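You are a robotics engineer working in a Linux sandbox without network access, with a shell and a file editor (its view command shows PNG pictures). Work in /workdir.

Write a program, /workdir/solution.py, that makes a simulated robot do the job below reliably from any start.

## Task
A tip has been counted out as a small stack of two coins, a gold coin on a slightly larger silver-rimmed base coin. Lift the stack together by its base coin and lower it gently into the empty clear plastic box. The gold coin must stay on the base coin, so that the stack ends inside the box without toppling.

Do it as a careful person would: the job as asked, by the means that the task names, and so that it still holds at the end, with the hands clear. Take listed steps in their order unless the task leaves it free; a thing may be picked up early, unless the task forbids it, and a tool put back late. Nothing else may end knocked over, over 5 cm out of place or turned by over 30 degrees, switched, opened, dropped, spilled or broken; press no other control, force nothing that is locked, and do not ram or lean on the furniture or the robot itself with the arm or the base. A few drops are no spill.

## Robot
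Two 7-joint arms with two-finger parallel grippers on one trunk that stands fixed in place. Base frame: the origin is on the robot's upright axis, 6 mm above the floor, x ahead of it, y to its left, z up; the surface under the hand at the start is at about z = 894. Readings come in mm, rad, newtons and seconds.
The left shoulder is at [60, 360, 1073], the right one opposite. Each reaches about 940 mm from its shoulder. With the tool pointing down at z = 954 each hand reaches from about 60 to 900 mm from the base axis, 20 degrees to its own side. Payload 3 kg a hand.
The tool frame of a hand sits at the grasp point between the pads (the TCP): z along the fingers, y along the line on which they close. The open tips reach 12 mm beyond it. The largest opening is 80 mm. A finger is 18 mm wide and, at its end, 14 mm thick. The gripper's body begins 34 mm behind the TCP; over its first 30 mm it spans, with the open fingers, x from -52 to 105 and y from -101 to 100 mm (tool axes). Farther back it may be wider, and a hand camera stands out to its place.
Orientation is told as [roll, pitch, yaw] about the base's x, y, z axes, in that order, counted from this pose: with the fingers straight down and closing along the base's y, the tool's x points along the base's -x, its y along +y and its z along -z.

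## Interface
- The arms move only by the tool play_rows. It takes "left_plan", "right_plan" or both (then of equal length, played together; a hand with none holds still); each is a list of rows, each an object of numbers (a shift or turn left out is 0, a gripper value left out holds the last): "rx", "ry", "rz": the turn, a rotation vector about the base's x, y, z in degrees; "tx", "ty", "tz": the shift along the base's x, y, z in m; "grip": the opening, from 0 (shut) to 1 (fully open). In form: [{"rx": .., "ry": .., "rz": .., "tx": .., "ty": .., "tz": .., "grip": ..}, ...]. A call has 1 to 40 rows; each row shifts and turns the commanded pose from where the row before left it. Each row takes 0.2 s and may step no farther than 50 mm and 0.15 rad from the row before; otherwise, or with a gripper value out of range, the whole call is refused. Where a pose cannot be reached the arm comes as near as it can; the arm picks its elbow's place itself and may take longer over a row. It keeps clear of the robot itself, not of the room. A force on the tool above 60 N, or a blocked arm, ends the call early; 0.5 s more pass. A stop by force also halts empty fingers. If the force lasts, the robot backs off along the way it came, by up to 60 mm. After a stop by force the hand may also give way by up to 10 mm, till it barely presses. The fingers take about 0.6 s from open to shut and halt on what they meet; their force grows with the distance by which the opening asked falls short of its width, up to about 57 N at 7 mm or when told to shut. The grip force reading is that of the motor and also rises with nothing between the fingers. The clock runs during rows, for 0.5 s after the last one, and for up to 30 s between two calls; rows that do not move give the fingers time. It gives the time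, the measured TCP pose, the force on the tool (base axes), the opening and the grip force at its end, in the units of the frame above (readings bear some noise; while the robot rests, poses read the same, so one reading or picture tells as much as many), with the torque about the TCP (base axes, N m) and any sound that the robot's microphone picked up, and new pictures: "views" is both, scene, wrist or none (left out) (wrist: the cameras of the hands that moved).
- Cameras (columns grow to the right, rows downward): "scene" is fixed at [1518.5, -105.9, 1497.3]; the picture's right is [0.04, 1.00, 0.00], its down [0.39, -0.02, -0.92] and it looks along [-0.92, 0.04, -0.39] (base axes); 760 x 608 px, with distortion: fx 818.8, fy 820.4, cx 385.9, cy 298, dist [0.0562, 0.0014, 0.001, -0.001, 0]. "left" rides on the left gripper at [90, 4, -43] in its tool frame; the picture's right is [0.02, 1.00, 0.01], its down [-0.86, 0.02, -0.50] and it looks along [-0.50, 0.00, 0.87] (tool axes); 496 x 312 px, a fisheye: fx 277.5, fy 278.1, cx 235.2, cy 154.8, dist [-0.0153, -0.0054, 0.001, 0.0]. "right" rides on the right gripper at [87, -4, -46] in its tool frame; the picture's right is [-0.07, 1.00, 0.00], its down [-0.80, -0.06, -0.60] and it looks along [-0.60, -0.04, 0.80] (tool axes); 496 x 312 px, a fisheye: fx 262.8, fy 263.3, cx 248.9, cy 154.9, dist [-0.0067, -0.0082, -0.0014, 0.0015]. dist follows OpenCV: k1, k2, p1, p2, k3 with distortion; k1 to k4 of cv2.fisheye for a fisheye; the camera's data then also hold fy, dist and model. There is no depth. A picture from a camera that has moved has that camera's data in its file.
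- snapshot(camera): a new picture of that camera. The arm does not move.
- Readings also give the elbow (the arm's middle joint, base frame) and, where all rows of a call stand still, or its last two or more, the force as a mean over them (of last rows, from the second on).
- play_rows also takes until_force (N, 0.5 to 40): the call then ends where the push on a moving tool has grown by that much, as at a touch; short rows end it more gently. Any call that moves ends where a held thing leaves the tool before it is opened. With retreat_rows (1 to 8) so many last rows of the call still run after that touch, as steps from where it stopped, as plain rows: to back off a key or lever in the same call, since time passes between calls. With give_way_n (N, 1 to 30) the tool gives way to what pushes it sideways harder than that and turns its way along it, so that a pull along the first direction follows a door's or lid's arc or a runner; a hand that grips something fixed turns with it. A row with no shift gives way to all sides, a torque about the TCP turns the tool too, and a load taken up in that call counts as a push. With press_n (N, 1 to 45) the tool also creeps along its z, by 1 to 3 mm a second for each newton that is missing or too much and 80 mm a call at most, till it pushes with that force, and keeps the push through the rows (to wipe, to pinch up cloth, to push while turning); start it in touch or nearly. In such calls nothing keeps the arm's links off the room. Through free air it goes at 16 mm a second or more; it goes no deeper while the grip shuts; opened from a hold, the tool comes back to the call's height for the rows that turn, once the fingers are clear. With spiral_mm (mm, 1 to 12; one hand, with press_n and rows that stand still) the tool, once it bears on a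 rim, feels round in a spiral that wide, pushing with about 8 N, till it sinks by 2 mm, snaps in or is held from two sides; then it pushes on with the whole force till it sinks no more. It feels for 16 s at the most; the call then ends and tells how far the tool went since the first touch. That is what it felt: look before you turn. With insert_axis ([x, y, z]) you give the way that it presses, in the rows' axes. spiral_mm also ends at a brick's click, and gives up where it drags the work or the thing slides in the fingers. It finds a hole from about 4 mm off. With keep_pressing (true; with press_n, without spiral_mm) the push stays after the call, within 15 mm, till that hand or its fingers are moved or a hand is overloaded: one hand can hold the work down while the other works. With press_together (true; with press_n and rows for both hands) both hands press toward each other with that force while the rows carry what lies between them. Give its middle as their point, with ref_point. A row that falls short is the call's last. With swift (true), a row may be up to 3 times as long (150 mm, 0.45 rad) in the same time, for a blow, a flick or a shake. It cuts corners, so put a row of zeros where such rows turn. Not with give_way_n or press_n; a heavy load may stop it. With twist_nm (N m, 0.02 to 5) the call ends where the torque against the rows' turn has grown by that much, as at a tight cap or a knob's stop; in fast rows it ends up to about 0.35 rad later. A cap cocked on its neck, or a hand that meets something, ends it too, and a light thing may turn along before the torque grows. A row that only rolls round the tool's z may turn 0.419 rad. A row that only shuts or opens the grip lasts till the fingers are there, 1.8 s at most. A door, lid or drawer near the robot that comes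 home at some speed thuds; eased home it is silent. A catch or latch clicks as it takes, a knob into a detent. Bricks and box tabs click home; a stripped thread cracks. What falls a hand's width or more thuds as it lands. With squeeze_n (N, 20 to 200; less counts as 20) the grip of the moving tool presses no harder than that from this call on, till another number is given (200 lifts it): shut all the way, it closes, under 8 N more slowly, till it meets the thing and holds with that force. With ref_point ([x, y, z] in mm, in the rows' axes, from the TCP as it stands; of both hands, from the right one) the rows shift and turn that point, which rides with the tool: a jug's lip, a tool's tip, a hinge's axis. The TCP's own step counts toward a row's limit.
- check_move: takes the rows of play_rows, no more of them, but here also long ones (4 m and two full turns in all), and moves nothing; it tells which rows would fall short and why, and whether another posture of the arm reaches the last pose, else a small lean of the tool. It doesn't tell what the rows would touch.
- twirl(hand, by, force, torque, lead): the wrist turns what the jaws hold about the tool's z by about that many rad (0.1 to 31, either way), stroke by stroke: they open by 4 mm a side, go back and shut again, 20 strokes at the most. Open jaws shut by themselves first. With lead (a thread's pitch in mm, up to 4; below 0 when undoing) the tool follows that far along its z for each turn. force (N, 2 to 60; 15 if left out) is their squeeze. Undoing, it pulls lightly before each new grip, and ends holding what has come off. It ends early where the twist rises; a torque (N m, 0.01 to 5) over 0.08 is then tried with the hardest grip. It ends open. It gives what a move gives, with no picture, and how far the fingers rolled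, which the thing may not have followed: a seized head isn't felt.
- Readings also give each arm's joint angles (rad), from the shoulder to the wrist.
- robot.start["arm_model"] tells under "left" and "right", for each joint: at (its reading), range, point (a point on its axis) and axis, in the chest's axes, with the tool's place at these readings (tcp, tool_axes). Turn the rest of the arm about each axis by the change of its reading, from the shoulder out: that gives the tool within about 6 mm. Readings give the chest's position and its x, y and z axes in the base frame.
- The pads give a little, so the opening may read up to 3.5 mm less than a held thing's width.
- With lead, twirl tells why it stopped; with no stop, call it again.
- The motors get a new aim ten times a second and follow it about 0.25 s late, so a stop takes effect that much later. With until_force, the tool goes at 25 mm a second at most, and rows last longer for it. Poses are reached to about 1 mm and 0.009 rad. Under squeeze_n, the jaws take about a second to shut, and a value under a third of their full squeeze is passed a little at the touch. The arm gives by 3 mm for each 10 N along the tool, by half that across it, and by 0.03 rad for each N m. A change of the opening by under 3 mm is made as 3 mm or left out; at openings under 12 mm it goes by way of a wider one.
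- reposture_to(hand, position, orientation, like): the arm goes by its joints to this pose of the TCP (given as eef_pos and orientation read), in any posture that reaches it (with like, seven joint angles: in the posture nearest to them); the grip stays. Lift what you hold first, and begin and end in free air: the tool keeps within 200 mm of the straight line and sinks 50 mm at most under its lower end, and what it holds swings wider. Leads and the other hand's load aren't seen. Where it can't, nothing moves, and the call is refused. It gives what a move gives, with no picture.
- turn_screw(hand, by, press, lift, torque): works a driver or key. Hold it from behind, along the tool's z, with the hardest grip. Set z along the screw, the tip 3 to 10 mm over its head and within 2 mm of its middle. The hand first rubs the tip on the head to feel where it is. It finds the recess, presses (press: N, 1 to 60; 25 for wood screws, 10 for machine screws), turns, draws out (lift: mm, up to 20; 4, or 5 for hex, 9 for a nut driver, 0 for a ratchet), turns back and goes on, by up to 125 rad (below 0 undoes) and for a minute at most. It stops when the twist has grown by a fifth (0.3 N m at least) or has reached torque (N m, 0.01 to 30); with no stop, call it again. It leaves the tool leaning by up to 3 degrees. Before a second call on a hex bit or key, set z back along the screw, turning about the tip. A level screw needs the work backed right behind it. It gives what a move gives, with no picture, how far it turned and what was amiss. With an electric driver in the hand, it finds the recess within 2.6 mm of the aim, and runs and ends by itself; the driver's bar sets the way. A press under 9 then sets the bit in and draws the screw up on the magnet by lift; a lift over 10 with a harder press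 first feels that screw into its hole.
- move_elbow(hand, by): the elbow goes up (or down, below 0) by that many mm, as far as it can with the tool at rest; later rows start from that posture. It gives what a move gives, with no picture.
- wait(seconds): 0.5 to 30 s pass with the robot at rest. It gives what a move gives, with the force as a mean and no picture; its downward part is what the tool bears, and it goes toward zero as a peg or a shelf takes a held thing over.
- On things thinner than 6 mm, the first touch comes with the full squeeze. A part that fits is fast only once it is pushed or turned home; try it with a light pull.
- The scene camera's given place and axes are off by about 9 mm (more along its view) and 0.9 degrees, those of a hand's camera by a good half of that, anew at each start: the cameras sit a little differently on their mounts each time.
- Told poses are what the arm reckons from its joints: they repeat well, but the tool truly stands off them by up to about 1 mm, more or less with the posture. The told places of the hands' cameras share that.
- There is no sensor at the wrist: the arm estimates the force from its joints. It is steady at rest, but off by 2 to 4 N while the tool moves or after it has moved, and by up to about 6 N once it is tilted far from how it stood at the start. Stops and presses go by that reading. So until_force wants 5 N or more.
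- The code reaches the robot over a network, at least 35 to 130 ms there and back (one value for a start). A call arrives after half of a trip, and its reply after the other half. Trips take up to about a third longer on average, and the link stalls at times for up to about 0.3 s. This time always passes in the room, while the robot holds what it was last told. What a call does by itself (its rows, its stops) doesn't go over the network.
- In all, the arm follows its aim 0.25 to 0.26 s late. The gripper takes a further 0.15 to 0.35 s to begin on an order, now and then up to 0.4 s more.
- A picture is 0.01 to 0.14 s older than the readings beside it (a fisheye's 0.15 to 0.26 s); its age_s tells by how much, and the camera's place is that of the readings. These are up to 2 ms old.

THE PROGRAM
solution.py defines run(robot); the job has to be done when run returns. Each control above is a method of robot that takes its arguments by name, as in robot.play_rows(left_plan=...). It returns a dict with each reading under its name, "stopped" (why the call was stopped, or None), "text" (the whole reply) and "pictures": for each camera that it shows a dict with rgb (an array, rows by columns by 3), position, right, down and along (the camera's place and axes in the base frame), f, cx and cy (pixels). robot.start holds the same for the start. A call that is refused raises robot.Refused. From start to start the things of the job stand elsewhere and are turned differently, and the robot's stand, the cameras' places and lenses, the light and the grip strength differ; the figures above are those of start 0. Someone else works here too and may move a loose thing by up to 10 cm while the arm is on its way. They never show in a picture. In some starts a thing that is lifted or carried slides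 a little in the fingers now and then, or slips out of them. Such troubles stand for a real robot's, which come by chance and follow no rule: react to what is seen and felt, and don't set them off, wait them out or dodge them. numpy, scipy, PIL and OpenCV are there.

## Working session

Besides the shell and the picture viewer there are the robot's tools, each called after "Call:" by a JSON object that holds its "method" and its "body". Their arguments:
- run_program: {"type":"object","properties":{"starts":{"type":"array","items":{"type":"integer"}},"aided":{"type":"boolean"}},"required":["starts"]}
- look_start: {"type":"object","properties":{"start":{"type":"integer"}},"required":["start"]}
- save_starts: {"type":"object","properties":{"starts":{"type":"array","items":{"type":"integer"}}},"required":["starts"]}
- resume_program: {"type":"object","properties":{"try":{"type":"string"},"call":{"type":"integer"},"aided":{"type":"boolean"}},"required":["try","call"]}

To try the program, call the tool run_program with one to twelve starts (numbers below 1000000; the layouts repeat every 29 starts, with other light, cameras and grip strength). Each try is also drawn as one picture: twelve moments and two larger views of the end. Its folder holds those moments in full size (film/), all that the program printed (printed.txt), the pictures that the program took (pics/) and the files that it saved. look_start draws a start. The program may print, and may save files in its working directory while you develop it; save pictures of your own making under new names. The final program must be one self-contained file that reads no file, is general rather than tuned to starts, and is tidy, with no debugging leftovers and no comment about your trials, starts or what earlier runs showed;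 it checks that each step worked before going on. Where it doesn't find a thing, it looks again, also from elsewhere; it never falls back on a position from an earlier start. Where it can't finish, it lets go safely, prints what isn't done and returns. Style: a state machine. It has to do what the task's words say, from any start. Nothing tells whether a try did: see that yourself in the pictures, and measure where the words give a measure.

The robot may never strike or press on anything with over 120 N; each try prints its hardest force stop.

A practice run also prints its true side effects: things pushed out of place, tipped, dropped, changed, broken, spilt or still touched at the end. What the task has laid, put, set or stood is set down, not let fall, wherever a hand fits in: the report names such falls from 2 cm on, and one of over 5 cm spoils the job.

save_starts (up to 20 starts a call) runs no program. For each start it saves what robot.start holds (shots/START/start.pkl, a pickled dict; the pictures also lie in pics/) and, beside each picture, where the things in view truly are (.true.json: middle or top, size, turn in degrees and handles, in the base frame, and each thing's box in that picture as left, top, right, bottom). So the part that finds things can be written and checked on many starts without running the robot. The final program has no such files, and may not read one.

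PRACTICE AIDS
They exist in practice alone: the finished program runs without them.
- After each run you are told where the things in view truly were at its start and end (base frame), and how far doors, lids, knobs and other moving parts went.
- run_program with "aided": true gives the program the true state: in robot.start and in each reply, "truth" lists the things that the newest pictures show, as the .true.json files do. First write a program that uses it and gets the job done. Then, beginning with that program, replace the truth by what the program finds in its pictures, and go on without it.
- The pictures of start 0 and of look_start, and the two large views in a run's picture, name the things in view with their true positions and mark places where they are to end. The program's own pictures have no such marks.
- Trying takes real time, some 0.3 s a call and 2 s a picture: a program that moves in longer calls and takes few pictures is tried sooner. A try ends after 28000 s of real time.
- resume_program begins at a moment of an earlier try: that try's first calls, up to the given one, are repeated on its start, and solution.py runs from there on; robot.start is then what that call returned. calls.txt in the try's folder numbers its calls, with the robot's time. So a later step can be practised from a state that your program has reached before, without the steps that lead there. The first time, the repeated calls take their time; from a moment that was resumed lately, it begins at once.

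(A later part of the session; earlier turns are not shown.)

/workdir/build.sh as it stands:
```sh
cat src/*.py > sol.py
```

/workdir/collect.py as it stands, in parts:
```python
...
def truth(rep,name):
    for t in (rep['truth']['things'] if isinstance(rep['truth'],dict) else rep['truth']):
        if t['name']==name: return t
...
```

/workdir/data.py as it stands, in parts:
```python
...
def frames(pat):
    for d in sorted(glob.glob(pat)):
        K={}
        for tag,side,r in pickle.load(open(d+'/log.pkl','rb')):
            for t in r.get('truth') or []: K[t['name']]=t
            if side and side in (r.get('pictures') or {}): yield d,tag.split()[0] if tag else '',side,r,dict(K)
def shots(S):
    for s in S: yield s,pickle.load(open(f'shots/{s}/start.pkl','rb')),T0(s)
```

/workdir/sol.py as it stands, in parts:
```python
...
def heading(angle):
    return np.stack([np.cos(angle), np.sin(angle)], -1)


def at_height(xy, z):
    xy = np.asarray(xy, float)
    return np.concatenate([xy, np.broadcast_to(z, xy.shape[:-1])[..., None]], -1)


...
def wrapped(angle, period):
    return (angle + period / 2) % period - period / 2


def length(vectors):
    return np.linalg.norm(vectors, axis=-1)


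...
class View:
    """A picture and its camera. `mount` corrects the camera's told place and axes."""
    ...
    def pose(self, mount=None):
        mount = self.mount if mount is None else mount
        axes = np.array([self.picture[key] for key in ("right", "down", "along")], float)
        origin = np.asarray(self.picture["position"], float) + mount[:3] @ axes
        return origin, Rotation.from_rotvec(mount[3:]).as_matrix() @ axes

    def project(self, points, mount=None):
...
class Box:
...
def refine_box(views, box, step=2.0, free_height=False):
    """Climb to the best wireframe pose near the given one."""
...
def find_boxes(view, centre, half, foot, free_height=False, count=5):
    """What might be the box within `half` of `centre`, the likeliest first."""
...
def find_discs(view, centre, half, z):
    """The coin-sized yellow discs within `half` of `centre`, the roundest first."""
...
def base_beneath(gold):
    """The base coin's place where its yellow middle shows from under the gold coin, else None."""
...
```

```bash
cd /workdir && cat lib0.py && echo ------ && cat collect.py && echo ------ && cat data.py && echo ----- && cat t_box.py && echo ----- && cat t_coin.py && cat tr.py && cat mont.py && cat trc.py
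```

```text
import numpy as np, pickle, time
from scipy.spatial.transform import Rotation as Rot
LOG=[]
R0=np.diag([-1.,1,-1])
class Arm:
    def __init__(s,robot,side):
        s.r=robot; s.side=side; s.last=robot.start
    def g(s,k): return np.array(s.last[s.side+'_'+k])
    @property
    def pos(s): return s.g('eef_pos')
    @property
    def rot(s): return Rot.from_euler('xyz',s.g('orientation'))
    def play(s,rows,tag='',**k):
        s.last=s.r.play_rows(**{s.side+'_plan':rows},**k)
        LOG.append((tag,s.side,s.last))
        return s.last
    def go(s,p,rot=None,grip=None,step=40,hold=0,tag='',**k):
        d=np.array(p,float)-s.pos
        if rot is None: rv=np.zeros(3)
        else:
            if np.isscalar(rot): rot=Rot.from_euler('z',rot,degrees=True)
            rv=(rot*s.rot.inv()).as_rotvec()
        n=int(max(1,np.ceil(np.linalg.norm(d)/step),np.ceil(np.linalg.norm(rv)/0.14)))
        row=dict(zip(('tx','ty','tz','rx','ry','rz'),map(float,np.r_[d/1000/n,np.degrees(rv)/n])))
        if grip is not None: row['grip']=grip/80
        return s.play([dict(row) for _ in range(n)]+[{'tx':0.}]*hold,tag=tag+' ->'+str(np.round(p,1)),**k)
def truth(rep,name):
    for t in (rep['truth']['things'] if isinstance(rep['truth'],dict) else rep['truth']):
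        if t['name']==name: return t
------
import numpy as np, pickle, time
from scipy.spatial.transform import Rotation as Rot
LOG=[]
R0=np.diag([-1.,1,-1])
class Arm:
    def __init__(s,robot,side):
        s.r=robot; s.side=side; s.last=robot.start
    def g(s,k): return np.array(s.last[s.side+'_'+k])
    @property
    def pos(s): return s.g('eef_pos')
    @property
    def rot(s): return Rot.from_euler('xyz',s.g('orientation'))
    def play(s,rows,tag='',**k):
        s.last=s.r.play_rows(**{s.side+'_plan':rows},**k)
        LOG.append((tag,s.side,s.last))
        return s.last
    def go(s,p,rot=None,grip=None,step=40,hold=0,tag='',**k):
        d=np.array(p,float)-s.pos
        if rot is None: rv=np.zeros(3)
        else:
            if np.isscalar(rot): rot=Rot.from_euler('z',rot,degrees=True)
            rv=(rot*s.rot.inv()).as_rotvec()
        n=int(max(1,np.ceil(np.linalg.norm(d)/step),np.ceil(np.linalg.norm(rv)/0.14)))
        row=dict(zip(('tx','ty','tz','rx','ry','rz'),map(float,np.r_[d/1000/n,np.degrees(rv)/n])))
        if grip is not None: row['grip']=grip/80
        return s.play([dict(row) for _ in range(n)]+[{'tx':0.}]*hold,tag=tag+' ->'+str(np.round(p,1)),**k)
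def truth(rep,name):
    for t in (rep['truth']['things'] if isinstance(rep['truth'],dict) else rep['truth']):
        if t['name']==name: return t
def run(robot):
    try: flow(robot)
    finally: pickle.dump([('start','',robot.start)]+LOG,open('log.pkl','wb'))
def flow(robot):
    K={}
    def upd(r):
        for n in('two euro coin','fifty cent coin','note box'):
            t=truth(r,n) if r.get('truth') else None
            if t: K[n[0]]=t
        return r
    upd(robot.start)
    C=lambda:np.array(K['t']['centre'][:2]); B=lambda:np.array(K['n']['centre'][:2])
    C0,B0=C(),B()
    T=K['n']['foot_top_z'][0]
    far=lambda sg:max(np.hypot(*(p-[60,360*sg])) for p in(C(),B()))
    sg=1 if far(1)<far(-1) else -1
    a=Arm(robot,'left' if sg>0 else 'right'); o=Arm(robot,'right' if sg>0 else 'left')
    o.go([380,-480*sg,1250]); a.last=o.last
    def go(xy,h,yaw,tag,views='wrist',**k): return upd(a.go([xy[0],xy[1],T+h],yaw,tag=tag,views=views,hold=2,**k))
    y0=-15*sg
    go((C()+B())/2,240,0,'survey')
    go(B(),190,y0-25,'box1')
    go(B(),170,y0+25,'box2')
    go(C(),130,y0+45,'coin1',grip=45)
    go(C(),130,y0-45,'coin2')
    d=B()-C(); bear=np.degrees(np.arctan2(d[1],d[0]))
    def clear(yaw):
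        by=np.radians(K['n']['yaw']); Rb=np.array([[np.cos(by),-np.sin(by)],[np.sin(by),np.cos(by)]])
        g=np.stack(np.meshgrid(*[np.linspace(-46,46,24)]*2),-1).reshape(-1,2)@Rb.T+d
        y=np.radians(yaw); q=g@np.array([[np.cos(y),-np.sin(y)],[np.sin(y),np.cos(y)]])
        return min(np.linalg.norm(np.maximum(abs(q-c)-h,0),axis=1).min() for c,h in(([0,0],[32,104]),([-35,0],[87,25])))
    gy=max(np.arange(-90,91,5.),key=lambda y:min(clear(y),25)-abs(y)*.05)
    go(C(),115,gy,'coin3')
    go(C(),70,gy,'coin4')
    go(C(),28,gy,'coin5',grip=38)
    a.go([*C(),T+10],gy,step=1,until_force=5,tag='touch')
    zt=a.pos[2]
    upd(a.play([{'grip':0}]+[{'tx':0}]*2,tag='shut',squeeze_n=20,views='wrist'))
    w=a.g('grip_width')
    go(C(),65,gy,'lift',step=8)
    yaw=(K['n']['yaw']+45-y0+45)%90-45+y0
    d=B()-C()
    go(B()-d/np.linalg.norm(d)*115,112,yaw,'near',step=10)
    go(B(),112,yaw,'over',step=10)
    go(B(),62,yaw,'in',step=5,until_force=6)
    a.go([*B(),T+45],yaw,step=1,until_force=5,tag='rim')
    zr=a.pos[2];w2=a.g('grip_width')
    upd(a.play([{'grip':30/80}]+[{'tx':0}]*3,tag='open',views='wrist'))
    go(a.pos[:2],150,yaw,'up',step=10)
    print('R',a.side,'gy',gy,'clear %.0f'%clear(gy),'touch %.1f rim %.1f'%(zt-T,zr-T),'w',w,w2,'boxmoved',B()-B0,'coin-box',C()-B(),'gold-base',np.subtract(K['f']['centre'],K['t']['centre']),[t[:6] for t,_,r in LOG if 'reach' in r['text'] or 'left the' in r['text']])
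------
import pickle,glob,numpy as np
from tr import truth as T0
def frames(pat):
    for d in sorted(glob.glob(pat)):
        K={}
        for tag,side,r in pickle.load(open(d+'/log.pkl','rb')):
            for t in r.get('truth') or []: K[t['name']]=t
            if side and side in (r.get('pictures') or {}): yield d,tag.split()[0] if tag else '',side,r,dict(K)
def shots(S):
    for s in S: yield s,pickle.load(open(f'shots/{s}/start.pkl','rb')),T0(s)
-----
from sol import *; from data import *; import time,collections
def rep(bs,b):
    good=[x for x in bs if length(x.xy-b['centre'][:2])<22 and abs(wrapped(x.yaw-np.radians(b['yaw']),np.pi/2))<.12]
    bad=[x for x in bs if length(x.xy-b['centre'][:2])>=22]
    s='%2.0f'%(100*good[0].score) if good else '--'
    if good and abs(wrapped(good[0].yaw-np.radians(b['yaw']),2*np.pi))>.2: s+='r'
    return s+'/%2.0f'%(100*bad[0].score if bad else 0)
t=time.time();D=collections.defaultdict(list)
for s,d,K in shots(range(40)):
    for c in('left','right','scene'):
        D[c].append(rep(find_boxes(View(d['pictures'][c]),np.array([650,-20]),330,900,True),K['note box']))
print((time.time()-t)/120)
for d,tag,side,r,K in frames('runs/005*'):
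    if tag in('survey','box1','box2','near','over','up'):
        b=K['note box'];D[tag].append(rep(find_boxes(View(r['pictures'][side]),np.array(b['centre'][:2]),150,b['foot_top_z'][0],True),b))
for k,v in D.items(): print(k,' '.join(v))
-----
from sol import *; from data import *; import time,collections
np.set_printoptions(precision=1,suppress=True,linewidth=200)
f=lambda d:'%.1f/%.0f%s'%(d.radius,d.roundness*100,'g'*int(d.glare))
t=time.time()
for s,d,K in shots(range(40)):
    o=[]
    for c in('left','right','scene'):
        ds=find_discs(View(d['pictures'][c]),np.array([650,0]),350,908)
        o.append(' '.join(('' if length(x.xy-K['two euro coin']['centre'][:2])<(90 if c=='scene' else 45) else 'X')+f(x) for x in ds))
    print(s,'|'.join(o),end='\n' if s%2 else '      ')
print((time.time()-t)/120)
D=collections.defaultdict(list);M={}
for d,tag,side,r,K in frames('runs/005*'):
    if tag[:4] in('surv','coin'):
        c=np.array(K['fifty cent coin']['centre']); ds=find_discs(View(r['pictures'][side]),c[:2],60,908)
        D[d].append((ds[0] if ds else None,c))
for d,v in D.items():
    ds=[x for x,_ in v if x and not x.glare]; c=v[0][1]
    p,m,e=calibrate(ds[:-1],908,8); p2,m2,e2=calibrate(ds,c[2],.5); M[d]=m2
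    print(d[9:],' '.join(f(x) if x else '-' for x,_ in v),p-c,(p2-c)[:2],m2[:3],np.degrees(m2[3:]),'%.1f'%e2.max())
pickle.dump(M,open('mounts.pkl','wb'))
import json,pickle,sys
def truth(s):
    o={}
    for c in ('scene','left','right'):
        for t in json.load(open(f'shots/{s}/pics/000_{c}.true.json'))['things']:
            o.setdefault(t['name'],t)
    return o
if __name__=='__main__':
  for s in range(40):
    o=truth(s); d=pickle.load(open(f'shots/{s}/start.pkl','rb'))
    f=lambda n:(f"{n[:4]} {o[n]['centre']} {o[n]['size']} {o[n]['yaw']} {o[n]['foot_top_z']}".replace('.0','') if n in o else 'none')
    print(s,f('two euro coin'),f('fifty cent coin')[20:],f('note box'),f('receipt pad'))
  for s in range(40):
    o=truth(s); d=pickle.load(open(f'shots/{s}/start.pkl','rb'))
    print(s,d['left_eef_pos'],d['right_eef_pos'],d['left_orientation'],d['pictures']['scene']['position'],d['pictures']['scene']['along'],d['pictures']['scene']['f'],d['chest position'],[n for n in o if 'key' not in n and n not in('two euro coin','fifty cent coin','note box','receipt pad','player card','ten euro banknote')])
import sys
from PIL import Image, ImageDraw
out,cols,sc=sys.argv[1],int(sys.argv[2]),float(sys.argv[3]); fs=sys.argv[4:]
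ims=[Image.open(f).convert('RGB') for f in fs]
ims=[i.resize((int(i.width*sc),int(i.height*sc)),Image.LANCZOS) for i in ims]
w=max(i.width for i in ims);h=max(i.height for i in ims)
W=Image.new('RGB',(w*cols,h*((len(ims)+cols-1)//cols)))
for k,i in enumerate(ims):
    ImageDraw.Draw(i).text((3,3),fs[k].replace('runs/','').replace('pics/',''),fill=(255,0,255))
    W.paste(i,(w*(k%cols),h*(k//cols)))
W.save(out)
import pickle,sys,numpy as np
from lib0 import truth
for d in sys.argv[2:]:
    print(d)
    L=pickle.load(open(d+'/log.pkl','rb'))
    for tag,side,r in L[int(sys.argv[1]):]:
        o=''
        if r.get('truth'):
            for n in('two euro coin','fifty cent coin','receipt pad'):
                t=truth(r,n)
                if t: o+=f" {n[0]}{np.round(np.subtract(t['centre'],r[side+'_eef_pos']),1).tolist()} {t['yaw']:.0f}/{t['tilt']}"
        print(' ',tag[:5],r[side+'_eef_pos'][2],r[side+'_grip_width'],r[side+'_grip_force'],r[side+'_wrist_force'][2],o,[v for k,v in r.items() if 'sound' in k or 'hear' in k] or '')
```

View /workdir/start0/pics/000_scene.png

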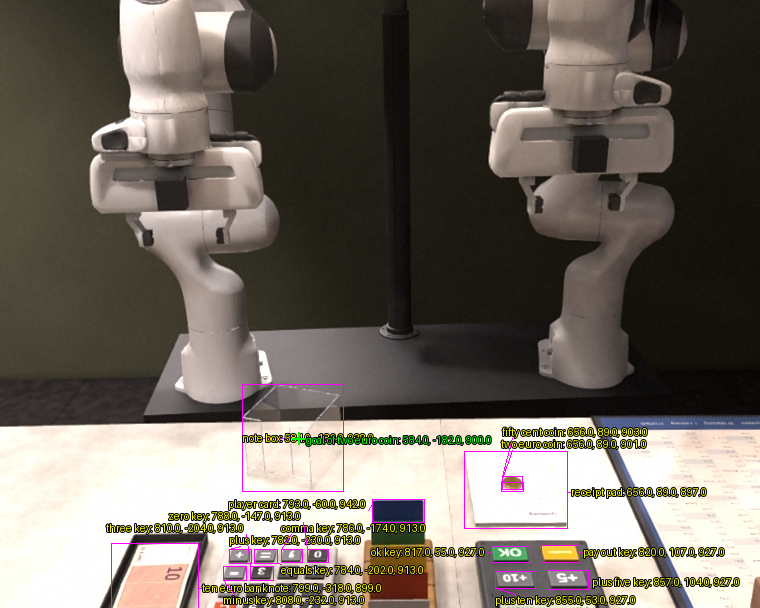

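```bash
cd /workdir && ls runs | head -80 && ls runs/005_start0 runs/005_start0/pics && python mont.py v/m.png 4 1 runs/005_start0/pics/*.png
```

```text
003_start2
004_start2
004_start3
004_start6
005_start0
005_start1
005_start12
005_start13
005_start14
005_start17
005_start25
005_start4
005_start5
005_start7
005_start8
005_start9
006_start14
006_start25
007_start0
007_start12
007_start14
007_start17
007_start22
007_start25
008_start14
008_start17
008_start25
runs/005_start0:
calls.txt
film
film.png
log.pkl
pics
printed.txt
solution.py

runs/005_start0/pics:
000_left.json
000_left.png
000_right.json
000_right.png
000_scene.json
000_scene.png
002_right.json
002_right.png
004_right.json
004_right.png
005_right.json
005_right.png
006_right.json
006_right.png
008_right.json
008_right.png
009_right.json
009_right.png
011_right.json
011_right.png
012_right.json
012_right.png
015_right.json
015_right.png
016_right.json
016_right.png
017_right.json
017_right.png
019_right.json
019_right.png
020_right.json
020_right.png
023_right.json
023_right.png
024_right.json
024_right.png
```

View /workdir/v/m.png

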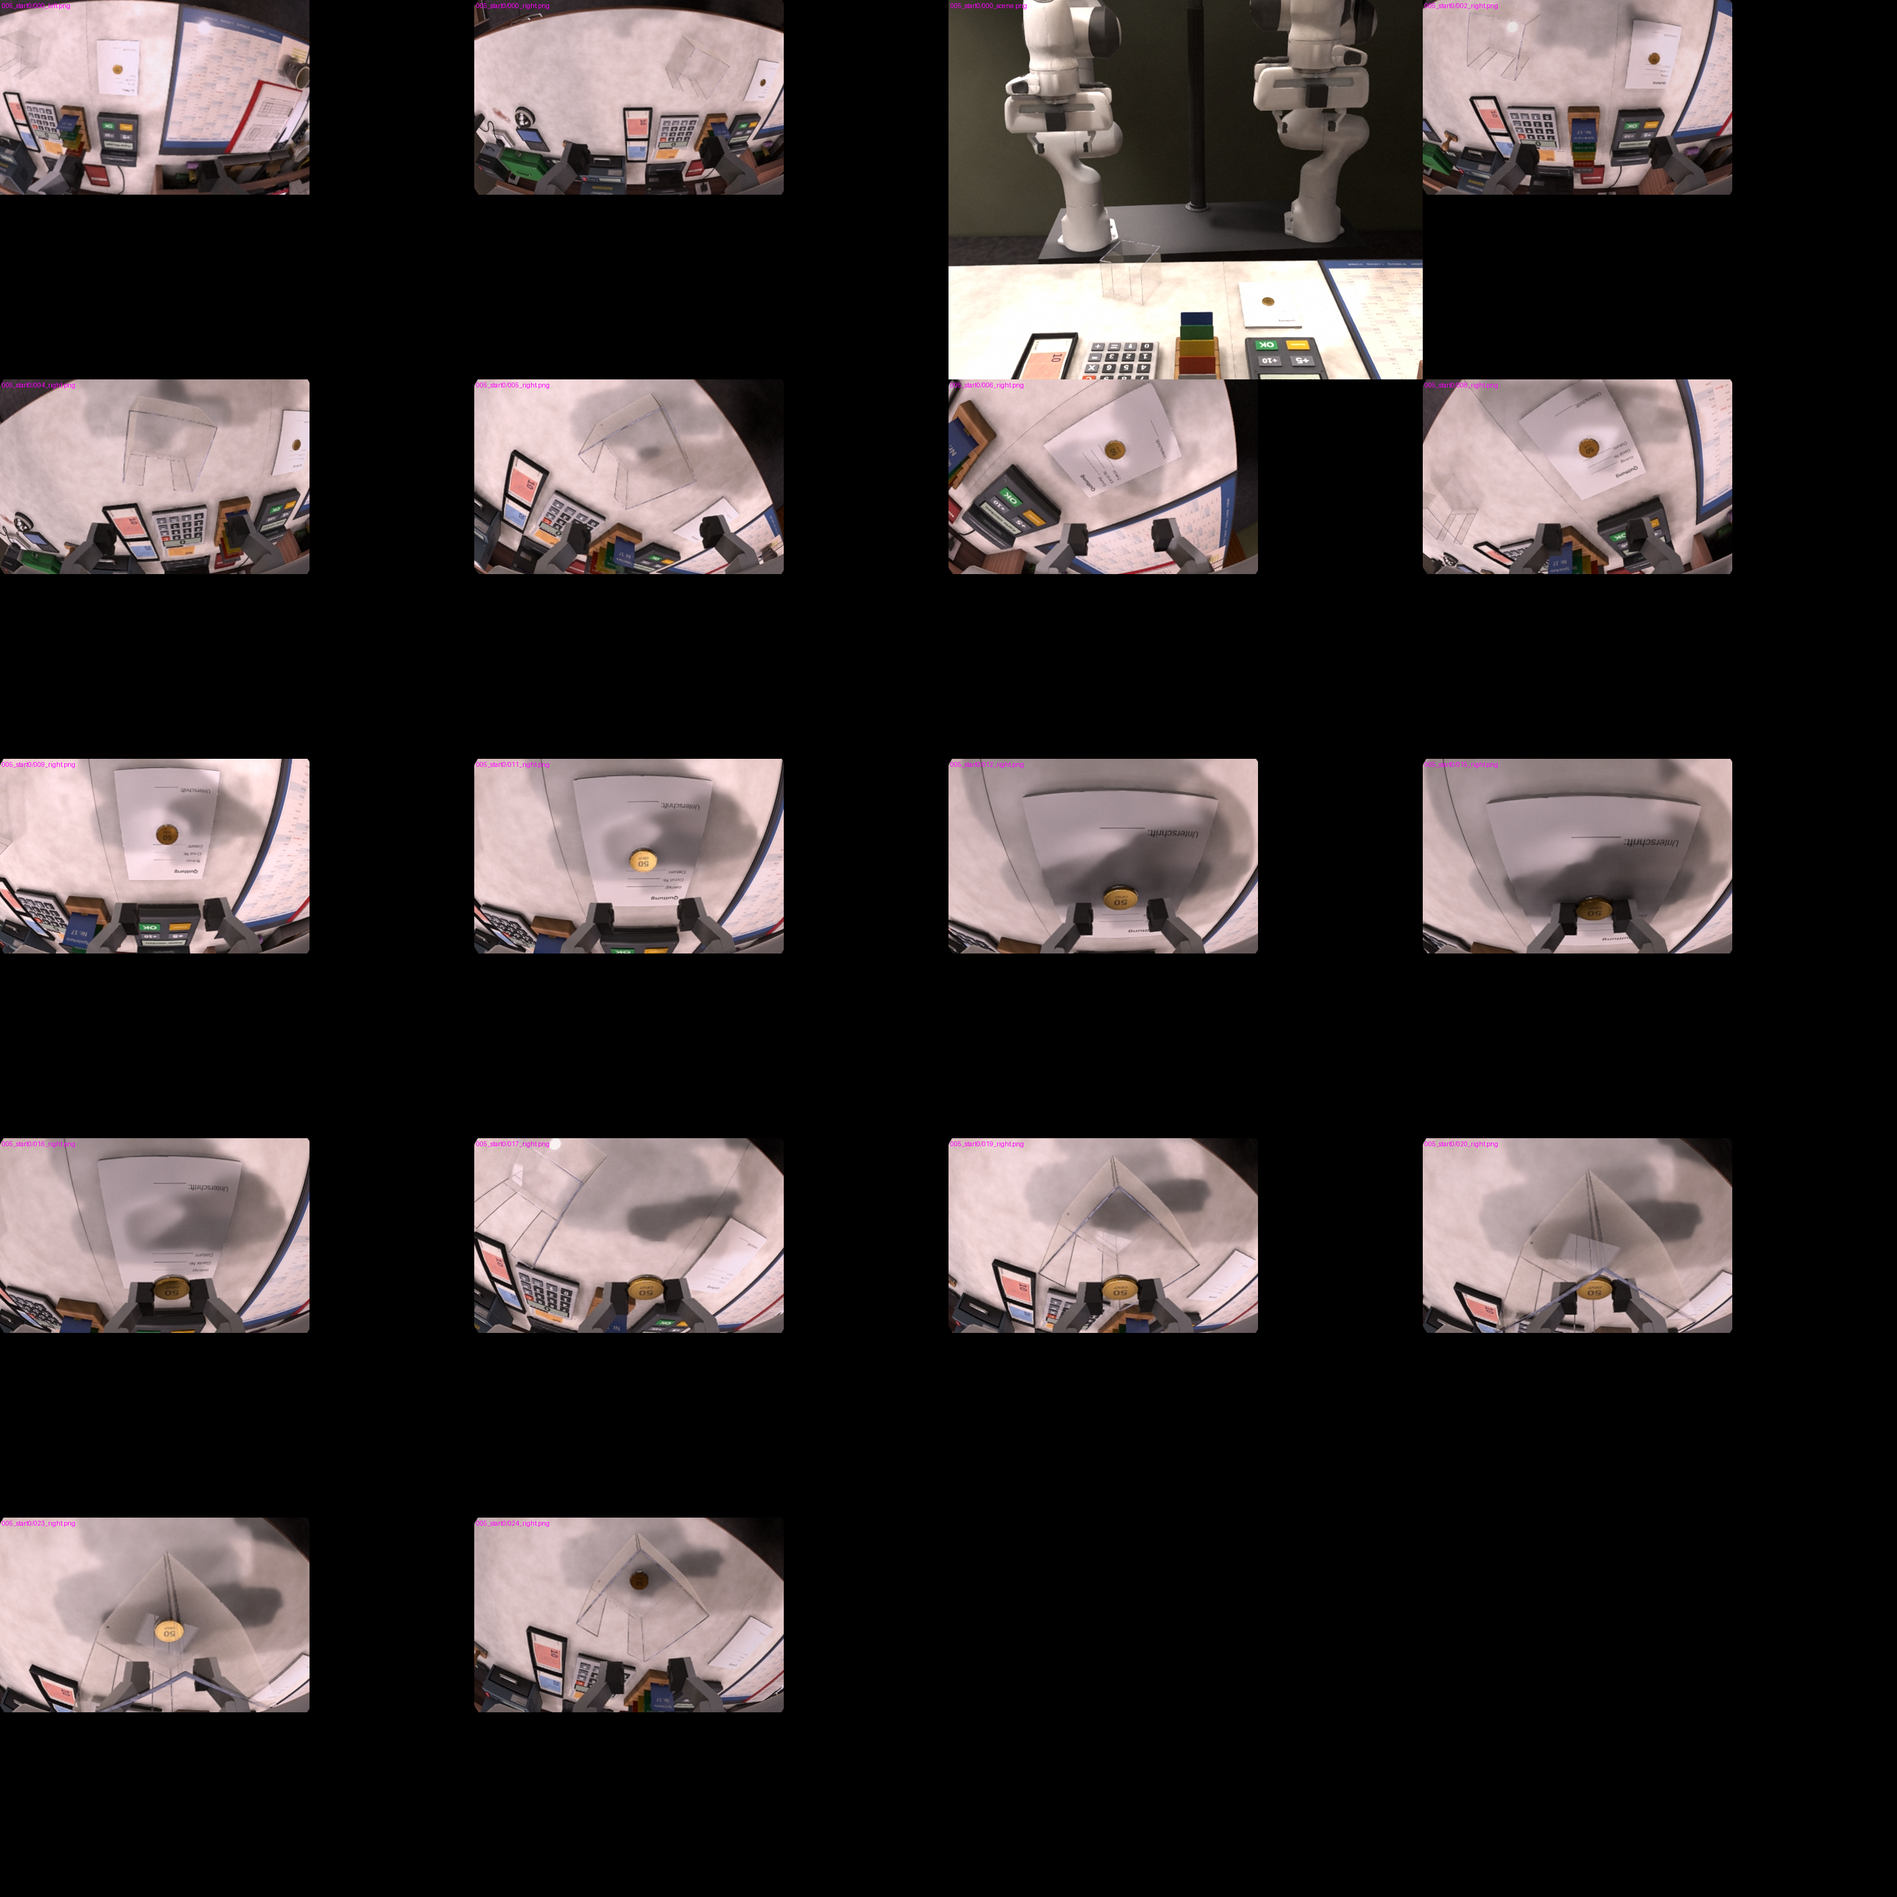

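```bash
cd /workdir && sh build.sh && cat > t_box2.py <<'E'
from sol import *; from data import *; import time,collections
M=pickle.load(open('mounts.pkl','rb'))
def rep(bs,b):
    good=[x for x in bs if length(x.xy-b['centre'][:2])<12 and abs(wrapped(x.yaw-np.radians(b['yaw']),np.pi/2))<.12]
    bad=[x for x in bs if length(x.xy-b['centre'][:2])>=12]
    s='%2.0f(%.1f)'%(100*good[0].score,length(good[0].xy-b['centre'][:2])) if good else '--'
    if good and abs(wrapped(good[0].yaw-np.radians(b['yaw']),2*np.pi))>.2: s+='r'
    return s+'/%2.0f'%(100*bad[0].score if bad else 0)
t=time.time();D=collections.defaultdict(list)
for d,tag,side,r,K in frames('runs/005*'):
    if tag in('survey','box1','box2','near','over','up'):
        b=K['note box'];v=View(r['pictures'][side],M[d])
        tb=refine_box([v],Box(np.array(b['centre'][:2]),np.radians(b['yaw']),b['foot_top_z'][0]),1.0)
        D[tag].append('[%.0f]'%(100*tb.score)+rep(find_boxes(v,np.array(b['centre'][:2]),150,b['foot_top_z'][0],False),b))
for k,v in D.items(): print(k,' '.join(v))
print(time.time()-t)
E
python t_box2.py; python trc.py 11 runs/005_start1 runs/005_start5 runs/004_start2; cat runs/005_start5/printed.txt
```

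```text
survey [65]66(1.2)/24 [71]70(1.4)r/34 [54]55(2.0)/20 [56]57(1.6)/25 [66]67(0.0)/21 [32]33(3.0)/18 [42]42(0.9)/22 [36]--/24 [55]56(3.7)/24 [48]48(1.5)/26 [53]53(0.3)/19 [58]59(0.6)/25
box1 [62]62(0.3)/19 [63]62(2.0)/16 [60]61(0.4)/21 [54]56(1.5)/12 [45]46(0.0)/ 8 [54]54(1.0)/20 [31]32(1.8)/16 [61]61(2.8)/24 [53]54(2.7)/27 [47]48(0.8)/10 [59]61(0.5)/27 [66]66(0.7)/31
box2 [61]63(0.6)/24 [39]40(1.4)/18 [58]58(0.8)/19 [49]49(0.8)/15 [44]45(0.5)/ 7 [40]41(0.9)/23 [50]51(1.1)/14 [55]56(1.5)/20 [50]50(2.6)/20 [37]37(0.4)/11 [57]58(0.5)/30 [69]70(0.7)/10
near [25]--/ 6 [43]44(1.2)/28 [26]--/11 [21]21(1.0)/ 8 [25]--/ 5 [34]35(4.0)/32 [3]--/ 4 [30]--/17 [28]--/30 [19]--/ 9 [18]--/11 [27]26(2.5)/19
over [28]29(0.8)/ 5 [19]20(1.2)/ 7 [41]41(0.0)/ 4 [13]13(0.8)/ 2 [12]12(0.5)/ 2 [17]18(0.4)/ 5 [23]23(1.5)/13 [16]17(2.8)/17 [25]27(2.2)/18 [22]--/ 8 [37]39(0.4)/ 6 [21]21(1.0)/ 6
up [62]61(1.2)/17 [39]40(0.9)/11 [56]57(0.4)/20 [31]31(1.0)/15 [24]24(0.8)/ 4 [43]44(0.4)/15 [42]42(1.5)/ 9 [42]42(2.4)/19 [42]42(2.7)/18 [36]36(0.7)/12 [54]53(0.4)/23 [45]45(0.9)/10
30.215145349502563
runs/005_start1
  shut 919.7 24.4 17.0 -1.6  t[0.5, 0.7, -11.7] -83/0 f[0.5, -0.3, -9.7] -82/0 r[-2.5, -5.3, -15.7] -84/0 
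  lift  965.2 24.4 17.5 -1.1  t[0.5, 0.3, -11.2] -83/0 f[0.5, 0.3, -9.2] -82/0 r[-2.5, -5.7, -61.2] -84/0 
  near  1012.9 24.4 17.4 -0.1  t[0.2, -0.1, -11.9] -79/0 f[0.2, -0.1, -8.9] -78/0 r[-0.8, 64.9, -108.9] -84/0 
  over  1012.8 24.4 17.6 -0.3  t[0.8, 0.5, -11.8] -79/0 f[0.8, 0.5, -9.8] -78/0 r[2.8, 180.5, -108.8] -84/0 
  in -> 963.4 22.9 16.8 -0.4  t[-0.3, 0.2, -58.4] -77/0 f[0.7, 0.2, -12.4] -77/0 r[2.7, 179.2, -59.4] -84/0 
  rim - 954.9 22.9 16.7 1.0  t[-1.1, 0.3, -49.9] -77/0 f[0.9, 0.3, -11.9] -77/0 r[1.9, 179.3, -50.9] -84/0 
  open 955.1 29.9 0.0 -0.5  t[0.2, 0.3, -50.1] -77/0 f[0.2, 0.3, -48.1] -77/0 r[3.2, 179.3, -51.1] -84/0 
  up -> 1050.9 29.9 0.0 -0.7  t[-0.8, 0.4, -145.9] -77/0 f[-0.8, 0.4, -143.9] -77/0 r[2.2, 179.4, -146.9] -84/0 
runs/005_start5
  shut 922.6 24.4 17.2 0.1  t[-0.4, 0.2, -11.6] -87/0 f[-0.4, 0.2, -8.6] -86/0 r[-3.4, -1.8, -15.6] -86/0 
  lift  969.1 20.6 0.0 -0.8  t[-0.5, -0.1, -58.1] -89/0 f[1.5, 0.9, -55.1] -89/0 r[-2.5, -2.1, -62.1] -86/0 
  near  1015.9 0.0 35.9 0.0  t[1.7, 43.7, -104.9] -89/0 f[3.7, 44.7, -101.9] -89/0 r[-0.3, 41.7, -108.9] -86/0 
  over  1015.3 0.0 35.4 -0.6  t[6.6, 157.6, -104.3] -89/0 f[8.6, 158.6, -101.3] -89/0 r[4.6, 155.6, -108.3] -86/0 
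  in -> 966.8 0.0 35.6 0.4  t[5.6, 156.9, -55.8] -89/0 f[7.6, 157.9, -52.8] -89/0 r[3.6, 154.9, -59.8] -86/0 
  rim - 957.9 0.0 35.7 0.6  t[5.1, 158.3, -46.9] -89/0 f[7.1, 159.3, -43.9] -89/0 r[3.1, 156.3, -50.9] -86/0 
  open 957.9 30.0 0.1 0.3  t[5.1, 158.3, -46.9] -89/0 f[7.1, 159.3, -43.9] -89/0 r[3.1, 156.3, -50.9] -86/0 
  up -> 1053.6 30.0 0.1 -1.6  t[5.6, 158.0, -142.6] -89/0 f[7.6, 159.0, -139.6] -89/0 r[3.6, 156.0, -146.6] -86/0 
runs/004_start2
R left gy -55.0 clear 31 touch 18.4 rim 53.9 w 24.4 0.0 boxmoved [0. 0.] coin-box [  6. 158.] gold-base [2. 1. 3.] ['lift -']Traceback (most recent call last):
  File "/workdir/trc.py", line 5, in <module>
    L=pickle.load(open(d+'/log.pkl','rb'))
                  ~~~~^^^^^^^^^^^^^^^^^^^
FileNotFoundError: [Errno 2] No such file or directory: 'runs/004_start2/log.pkl'
```

```bash
cd /workdir && cat > /tmp/a.py <<'E'
import sys; sys.path.insert(0,'/workdir')
from sol import *; from data import *; import collections
o=[]
for s,d,K in shots(range(40)):
    c=np.array(K['two euro coin']['centre'][:2]); b=np.array(K['note box']['centre'][:2])
    o.append('%d L%.0f,%.0f R%.0f,%.0f'%(s,*[length(p-[60,360*g]) for g in(1,-1) for p in(c,b)]))
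print(' | '.join(o))
print({k:(v if k not in('pictures','text','arm_model') else '') for k,v in d.items()}); print(d['arm_model']['left'])
M=pickle.load(open('mounts.pkl','rb'))
D=collections.defaultdict(list)
def shr(v,f):
    p=dict(v.picture); p['rgb']=cv2.resize(np.asarray(p['rgb']),None,fx=f,fy=f,interpolation=cv2.INTER_AREA)
    for k in('f','fy'): p[k]*=f
    for k in('cx','cy'): p[k]=(p[k]+.5)*f-.5
    return View(p,v.mount)
for d,tag,side,r,K in frames('runs/005*'):
    v=View(r['pictures'][side],M[d])
    if tag=='over':
        b=K['note box']
        for f in (1,.75,.5):
            w=shr(v,f)
            tb=refine_box([w],Box(np.array(b['centre'][:2]),np.radians(b['yaw']),b['foot_top_z'][0]),2.0)
            off=max(refine_box([w],Box(np.array(b['centre'][:2])+30*heading(a),np.radians(b['yaw']),b['foot_top_z'][0]),1.0).score for a in np.radians(b['yaw'])+np.arange(8)*np.pi/4)
            D[f].append('%.0f(%.1f)/%.0f'%(100*tb.score,length(tb.xy-b['centre'][:2]),100*off))
    if tag[:4] in('surv','coin','up','open'):
        c=np.array(K['fifty cent coin']['centre']); ds=find_discs(v,c[:2],30,c[2])
        D[tag].append('%.1f/%.0f%s%s'%(ds[0].radius,ds[0].roundness*100,'g'*int(ds[0].glare),'B'*(base_beneath(ds[0]) is not None)) if ds else '-')
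for k,v in D.items(): print(k,' '.join(v))
E
python /tmp/a.py; cat dropbody.py | head -60; ls runs/008_start14/pics | head -50 | tr '\n' ' '
```

```text
0 L655,754 R746,553 | 1 L634,718 R766,659 | 2 L664,700 R780,590 | 3 L634,639 R740,566 | 4 L705,715 R718,527 | 5 L655,722 R775,683 | 6 L660,720 R707,572 | 7 L611,708 R753,717 | 8 L696,731 R685,519 | 9 L640,705 R812,716 | 10 L653,695 R738,509 | 11 L667,707 R692,490 | 12 L713,800 R695,520 | 13 L667,764 R823,743 | 14 L695,833 R766,608 | 15 L616,676 R731,617 | 16 L705,788 R754,593 | 17 L634,721 R786,545 | 18 L627,724 R731,667 | 19 L632,801 R726,646 | 20 L672,651 R703,520 | 21 L688,749 R777,656 | 22 L669,829 R725,594 | 23 L687,819 R739,633 | 24 L647,669 R704,588 | 25 L692,870 R722,620 | 26 L643,742 R705,640 | 27 L686,820 R760,652 | 28 L721,711 R743,579 | 29 L655,753 R746,552 | 30 L634,718 R766,659 | 31 L664,700 R780,590 | 32 L634,639 R740,566 | 33 L705,715 R718,527 | 34 L655,722 R775,683 | 35 L660,719 R707,573 | 36 L611,708 R754,717 | 37 L696,731 R685,519 | 38 L640,705 R812,716 | 39 L653,695 R738,509
{'stopped': None, 'text': '', 't': 0.0, 'left_eef_pos': [560.5, 153.4, 1228.8], 'left_orientation': [0.0, 0.0, 0.001], 'left_wrist_force': [0.0, 0.0, 0.0], 'left_moment': [0.0, 0.0, 0.0], 'left_grip_width': 79.9, 'left_grip_force': 0.0, 'left_joint angles': [0.288, -0.061, 0.099, 1.737, 0.007, 1.468, 0.386], 'left_elbow': [117.9, 333.9, 1393.1], 'right_eef_pos': [548.4, -356.2, 1219.5], 'right_orientation': [0.0, 0.0, 0.0], 'right_wrist_force': [0.0, 0.0, 0.0], 'right_moment': [0.0, 0.0, 0.0], 'right_grip_width': 79.9, 'right_grip_force': 0.0, 'right_joint angles': [0.028, -0.229, -0.017, 1.943, -0.005, 1.429, 0.012], 'right_elbow': [68.9, -361.1, 1399.0], 'chest position': [-0.1, -0.2, 1073.1], 'chest axes': [[1.0, 0.0, 0.0], [0.0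, 1.0, 0.0], [0.0, 0.0, 1.0]], 'pictures': '', 'arm_model': ''}
{'at': [0.28798, -0.06178, 0.09931, 1.73608, 0.00628, 1.4673, 0.38607], 'range': [[-2.86234, 2.86234], [-1.72788, 1.72788], [-2.86234, 2.86234], [0.10472, 3.03687], [-2.86234, 2.86234], [-0.57596, 3.12414], [-3.64774, 2.07694]], 'point': [[60.0, 360.0, 0.0], [60.0, 360.0, 0.0], [41.3, 365.5, 315.4], [117.5, 334.4, 320.5], [479.0, 186.8, 362.7], [479.0, 186.8, 362.7], [560.5, 153.6, 255.7]], 'axis': [[0.0, 0.0, -1.0], [0.284, 0.9588, 0.0], [0.0592, -0.0175, -0.9981], [0.3775, 0.926, 0.0061], [-0.9213, 0.3748, 0.1036], [0.3769, 0.9263, -0.0001], [0.0003, 0.0, 1.0]], 'slides': [False, False, False, False, False, False, False], 'tcp': [560.5, 153.6, 155.7], 'tool_axes': [[-1.0, 0.0003, 0.0003], [0.0003, 1.0, 0.0], [-0.0003, 0.0, -1.0]]}
survey 11.1/100 11.4/100 11.1/100 11.1/100 11.3/100 10.5/100 11.4/100 11.0/100 11.0/100 10.9/100 10.6/100 11.0/100
coin1 11.5/100 11.7/100 11.9/100 11.4/100 11.5/100 11.3/100 11.7/98 11.6/100 11.1/100 11.3/100 11.5/100 11.2/100
coin2 11.5/100 - 11.6/100 12.6/52g 11.5/100 - 11.7/100 12.4/56g - 11.8/65g 11.2/100 12.1/67g
coin3 11.4/100 11.7/98 11.7/100 11.5/100 11.6/98 11.5/100 11.6/98 11.5/100 13.0/54g 11.4/100 11.2/100 11.6/100
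coin4 12.3/100 12.0/88g 12.9/90 11.6/100 12.1/98 11.8/100 12.7/90g 12.2/98 11.2/94 11.2/100 12.5/94 11.4/83g
coin5 11.8/96 12.0/90 12.1/100 11.8/98 11.6/100 12.0/100 12.2/90 12.0/98 11.4/96 11.5/98 11.9/96 11.7/88
1 29(0.6)/9 20(1.3)/5 41(0.0)/12 13(0.8)/2 12(0.7)/1 17(0.4)/4 24(1.3)/9 17(2.9)/6 27(2.5)/22 23(0.7)/9 39(0.4)/10 21(1.2)/3
0.75 37(0.8)/12 23(1.3)/5 41(0.0)/13 16(0.8)/3 13(0.5)/2 24(0.3)/7 25(1.7)/11 25(2.7)/9 33(2.5)/18 30(0.8)/9 43(0.4)/11 26(0.8)/6
0.5 40(0.8)/12 28(1.3)/8 35(0.0)/12 21(0.9)/4 13(0.5)/3 31(0.3)/6 25(1.7)/12 33(2.5)/10 37(2.6)/12 36(0.8)/11 35(0.3)/9 34(0.8)/9
open 12.0/96 11.7/69g 12.2/81g - 11.6/77 - 12.1/77gB 12.1/88 - 12.1/58g 11.4/56g 11.5/69
up 11.3/100 11.9/100 11.7/100 11.6/100 11.8/90 - 11.8/83 - - 11.5/100 11.2/100 11.4/100
def run(robot):
    K={}
    def upd(r):
        for n in('two euro coin','fifty cent coin','note box','receipt pad'):
            t=truth(r,n) if r.get('truth') else None
            if t: K[n[0]]=t
        LOG.clear()
        return r
    upd(robot.start)
    C=lambda:np.array(K['t']['centre'][:2]); G=lambda:np.array(K['f']['centre'][:2])
    T=K['n']['foot_top_z'][0]
    a=Arm(robot,'left'); o=Arm(robot,'right')
    o.go([380,-480,1250]); a.last=o.last
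    upd(a.go([*C(),T+130],-50,hold=1,views='wrist'))
    def pick(p,yaw,op=36):
        z=min(K['t']['foot_top_z'][0],K['f']['foot_top_z'][0])+12
        a.go([*p,z+9],yaw,grip=op,hold=1)
        a.go([*p,z+3],yaw)
        a.go([*p,z-5],yaw,step=1.5,until_force=5)
        return upd(a.play([{'grip':0}],squeeze_n=20))
    def letgo():
        upd(a.play([{'grip':.4},{'tx':0},{'tz':.01}]))
    out=[]
    wrap=lambda y:(y+110)%180-110
    for i in range(N):
        h,tilt,ax=conds[i%len(conds)]
        pick(C(),20)
        z0=a.pos[2]
        P=np.array(K['r']['centre'][:2])
        a.go([*a.pos[:2],T+26],step=10)
        upd(a.go([*P,T+18+h],Rot.from_euler(ax+'z',[tilt,20],degrees=True),step=15,hold=1))
        pre=(float(a.g('grip_width')),K['t']['tilt'],(G()-C()).tolist(),K['t']['centre'][2]-T,float(a.pos[2]-z0))
        upd(a.play([{'grip':30/80}]+[{'tx':0}]*1,views='wrist'))
        d=G()-C()
        out.append(((h,tilt,ax),pre,d.tolist(),(C()-P).tolist(),K['f']['tilt'],K['t']['tilt']))
        pickle.dump(out,open('drops.pkl','wb'))
        for _ in range(4):
            d=G()-C(); n=np.linalg.norm(d); ang=np.degrees(np.arctan2(d[1],d[0]))
            if n>11:
                pick(G()+d/n*4,wrap(ang))
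                upd(a.go([*a.pos[:2],T+30],step=10,views='wrist'))
                q=C()+a.pos[:2]-G()
                a.go([*q,T+25],step=10,hold=1); a.go([*q,T+8],step=1.5,until_force=5); letgo()
            elif n>3:
                pick((C()+G())/2,wrap(ang+90),36+n); letgo()
            else: break
        else: return
        pick(C(),-70); letgo()
000_left.json 000_left.png 000_right.json 000_right.png 000_scene.json 000_scene.png 002_left.json 002_left.png 011_left.json 011_left.png 026_left.json 026_left.png 042_left.json 042_left.png 057_left.json 057_left.png 063_left.json 063_left.png 082_left.json 082_left.png 097_left.json 097_left.png 111_left.json 111_left.png 126_left.json 126_left.png 132_left.json 132_left.png 149_left.json 149_left.png 155_left.json 155_left.png 172_left.json 172_left.png 177_left.json 177_left.png 194_left.json 194_left.png 207_left.json 207_left.png 221_left.json 221_left.png 234_left.json 234_left.png 239_left.json 239_left.png 256_left.json 256_left.png 274_left.json 274_left.png 
```

```bash
cd /workdir && cat > t_sep.py <<'E'
from sol import *; import glob,json,pickle
from PIL import Image
M=pickle.load(open('mounts.pkl','rb'))
def pic(f):
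    j=json.load(open(f[:-3]+'json')); j['rgb']=np.array(Image.open(f).convert('RGB')); return j
if __name__=='__main__':
  from tr import truth
  tiles=[]
  for f in sorted(glob.glob('runs/00[678]*/pics/*left.png'))+['runs/003_start2/pics/011_left.png']:
    if '000_' in f: continue
    s=int(f.split('start')[1].split('/')[0]); T=truth(s)['note box']['foot_top_z'][0]
    v=View(pic(f)); o,a=v.pose(); c=o+a[2]*(T-o[2])/a[2][2]
    ds=find_discs(v,c[:2],120,T+(10 if '007' in f else 4))
    bb=[base_beneath(d) for d in ds]
    if len(ds)!=1 or bb[0] is not None:
        im=v.picture['rgb'].copy()
        for d,b in zip(ds,bb):
            p=v.project(d.place).astype(int); cv2.putText(im,'%.1f/%.0f%s'%(d.radius,d.roundness*100,'g'*int(d.glare)),(p[0]-30,p[1]-30),0,.45,(255,0,255),1)
            if b is not None: cv2.circle(im,tuple(v.project(at_height(b,d.place[2])).astype(int)),3,(255,0,0),-1)
        cv2.putText(im,f[5:],(70,12),0,.4,(0,255,255),1)
        tiles.append(im[:270,70:430])
  print(len(tiles))
  tiles=tiles[:25]
  while len(tiles)%5: tiles.append(tiles[0]*0)
  Image.fromarray(np.vstack([np.hstack(tiles[i:i+5]) for i in range(0,len(tiles),5)])).save('v/m.png')
E
python t_sep.py
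```

```text
568
```

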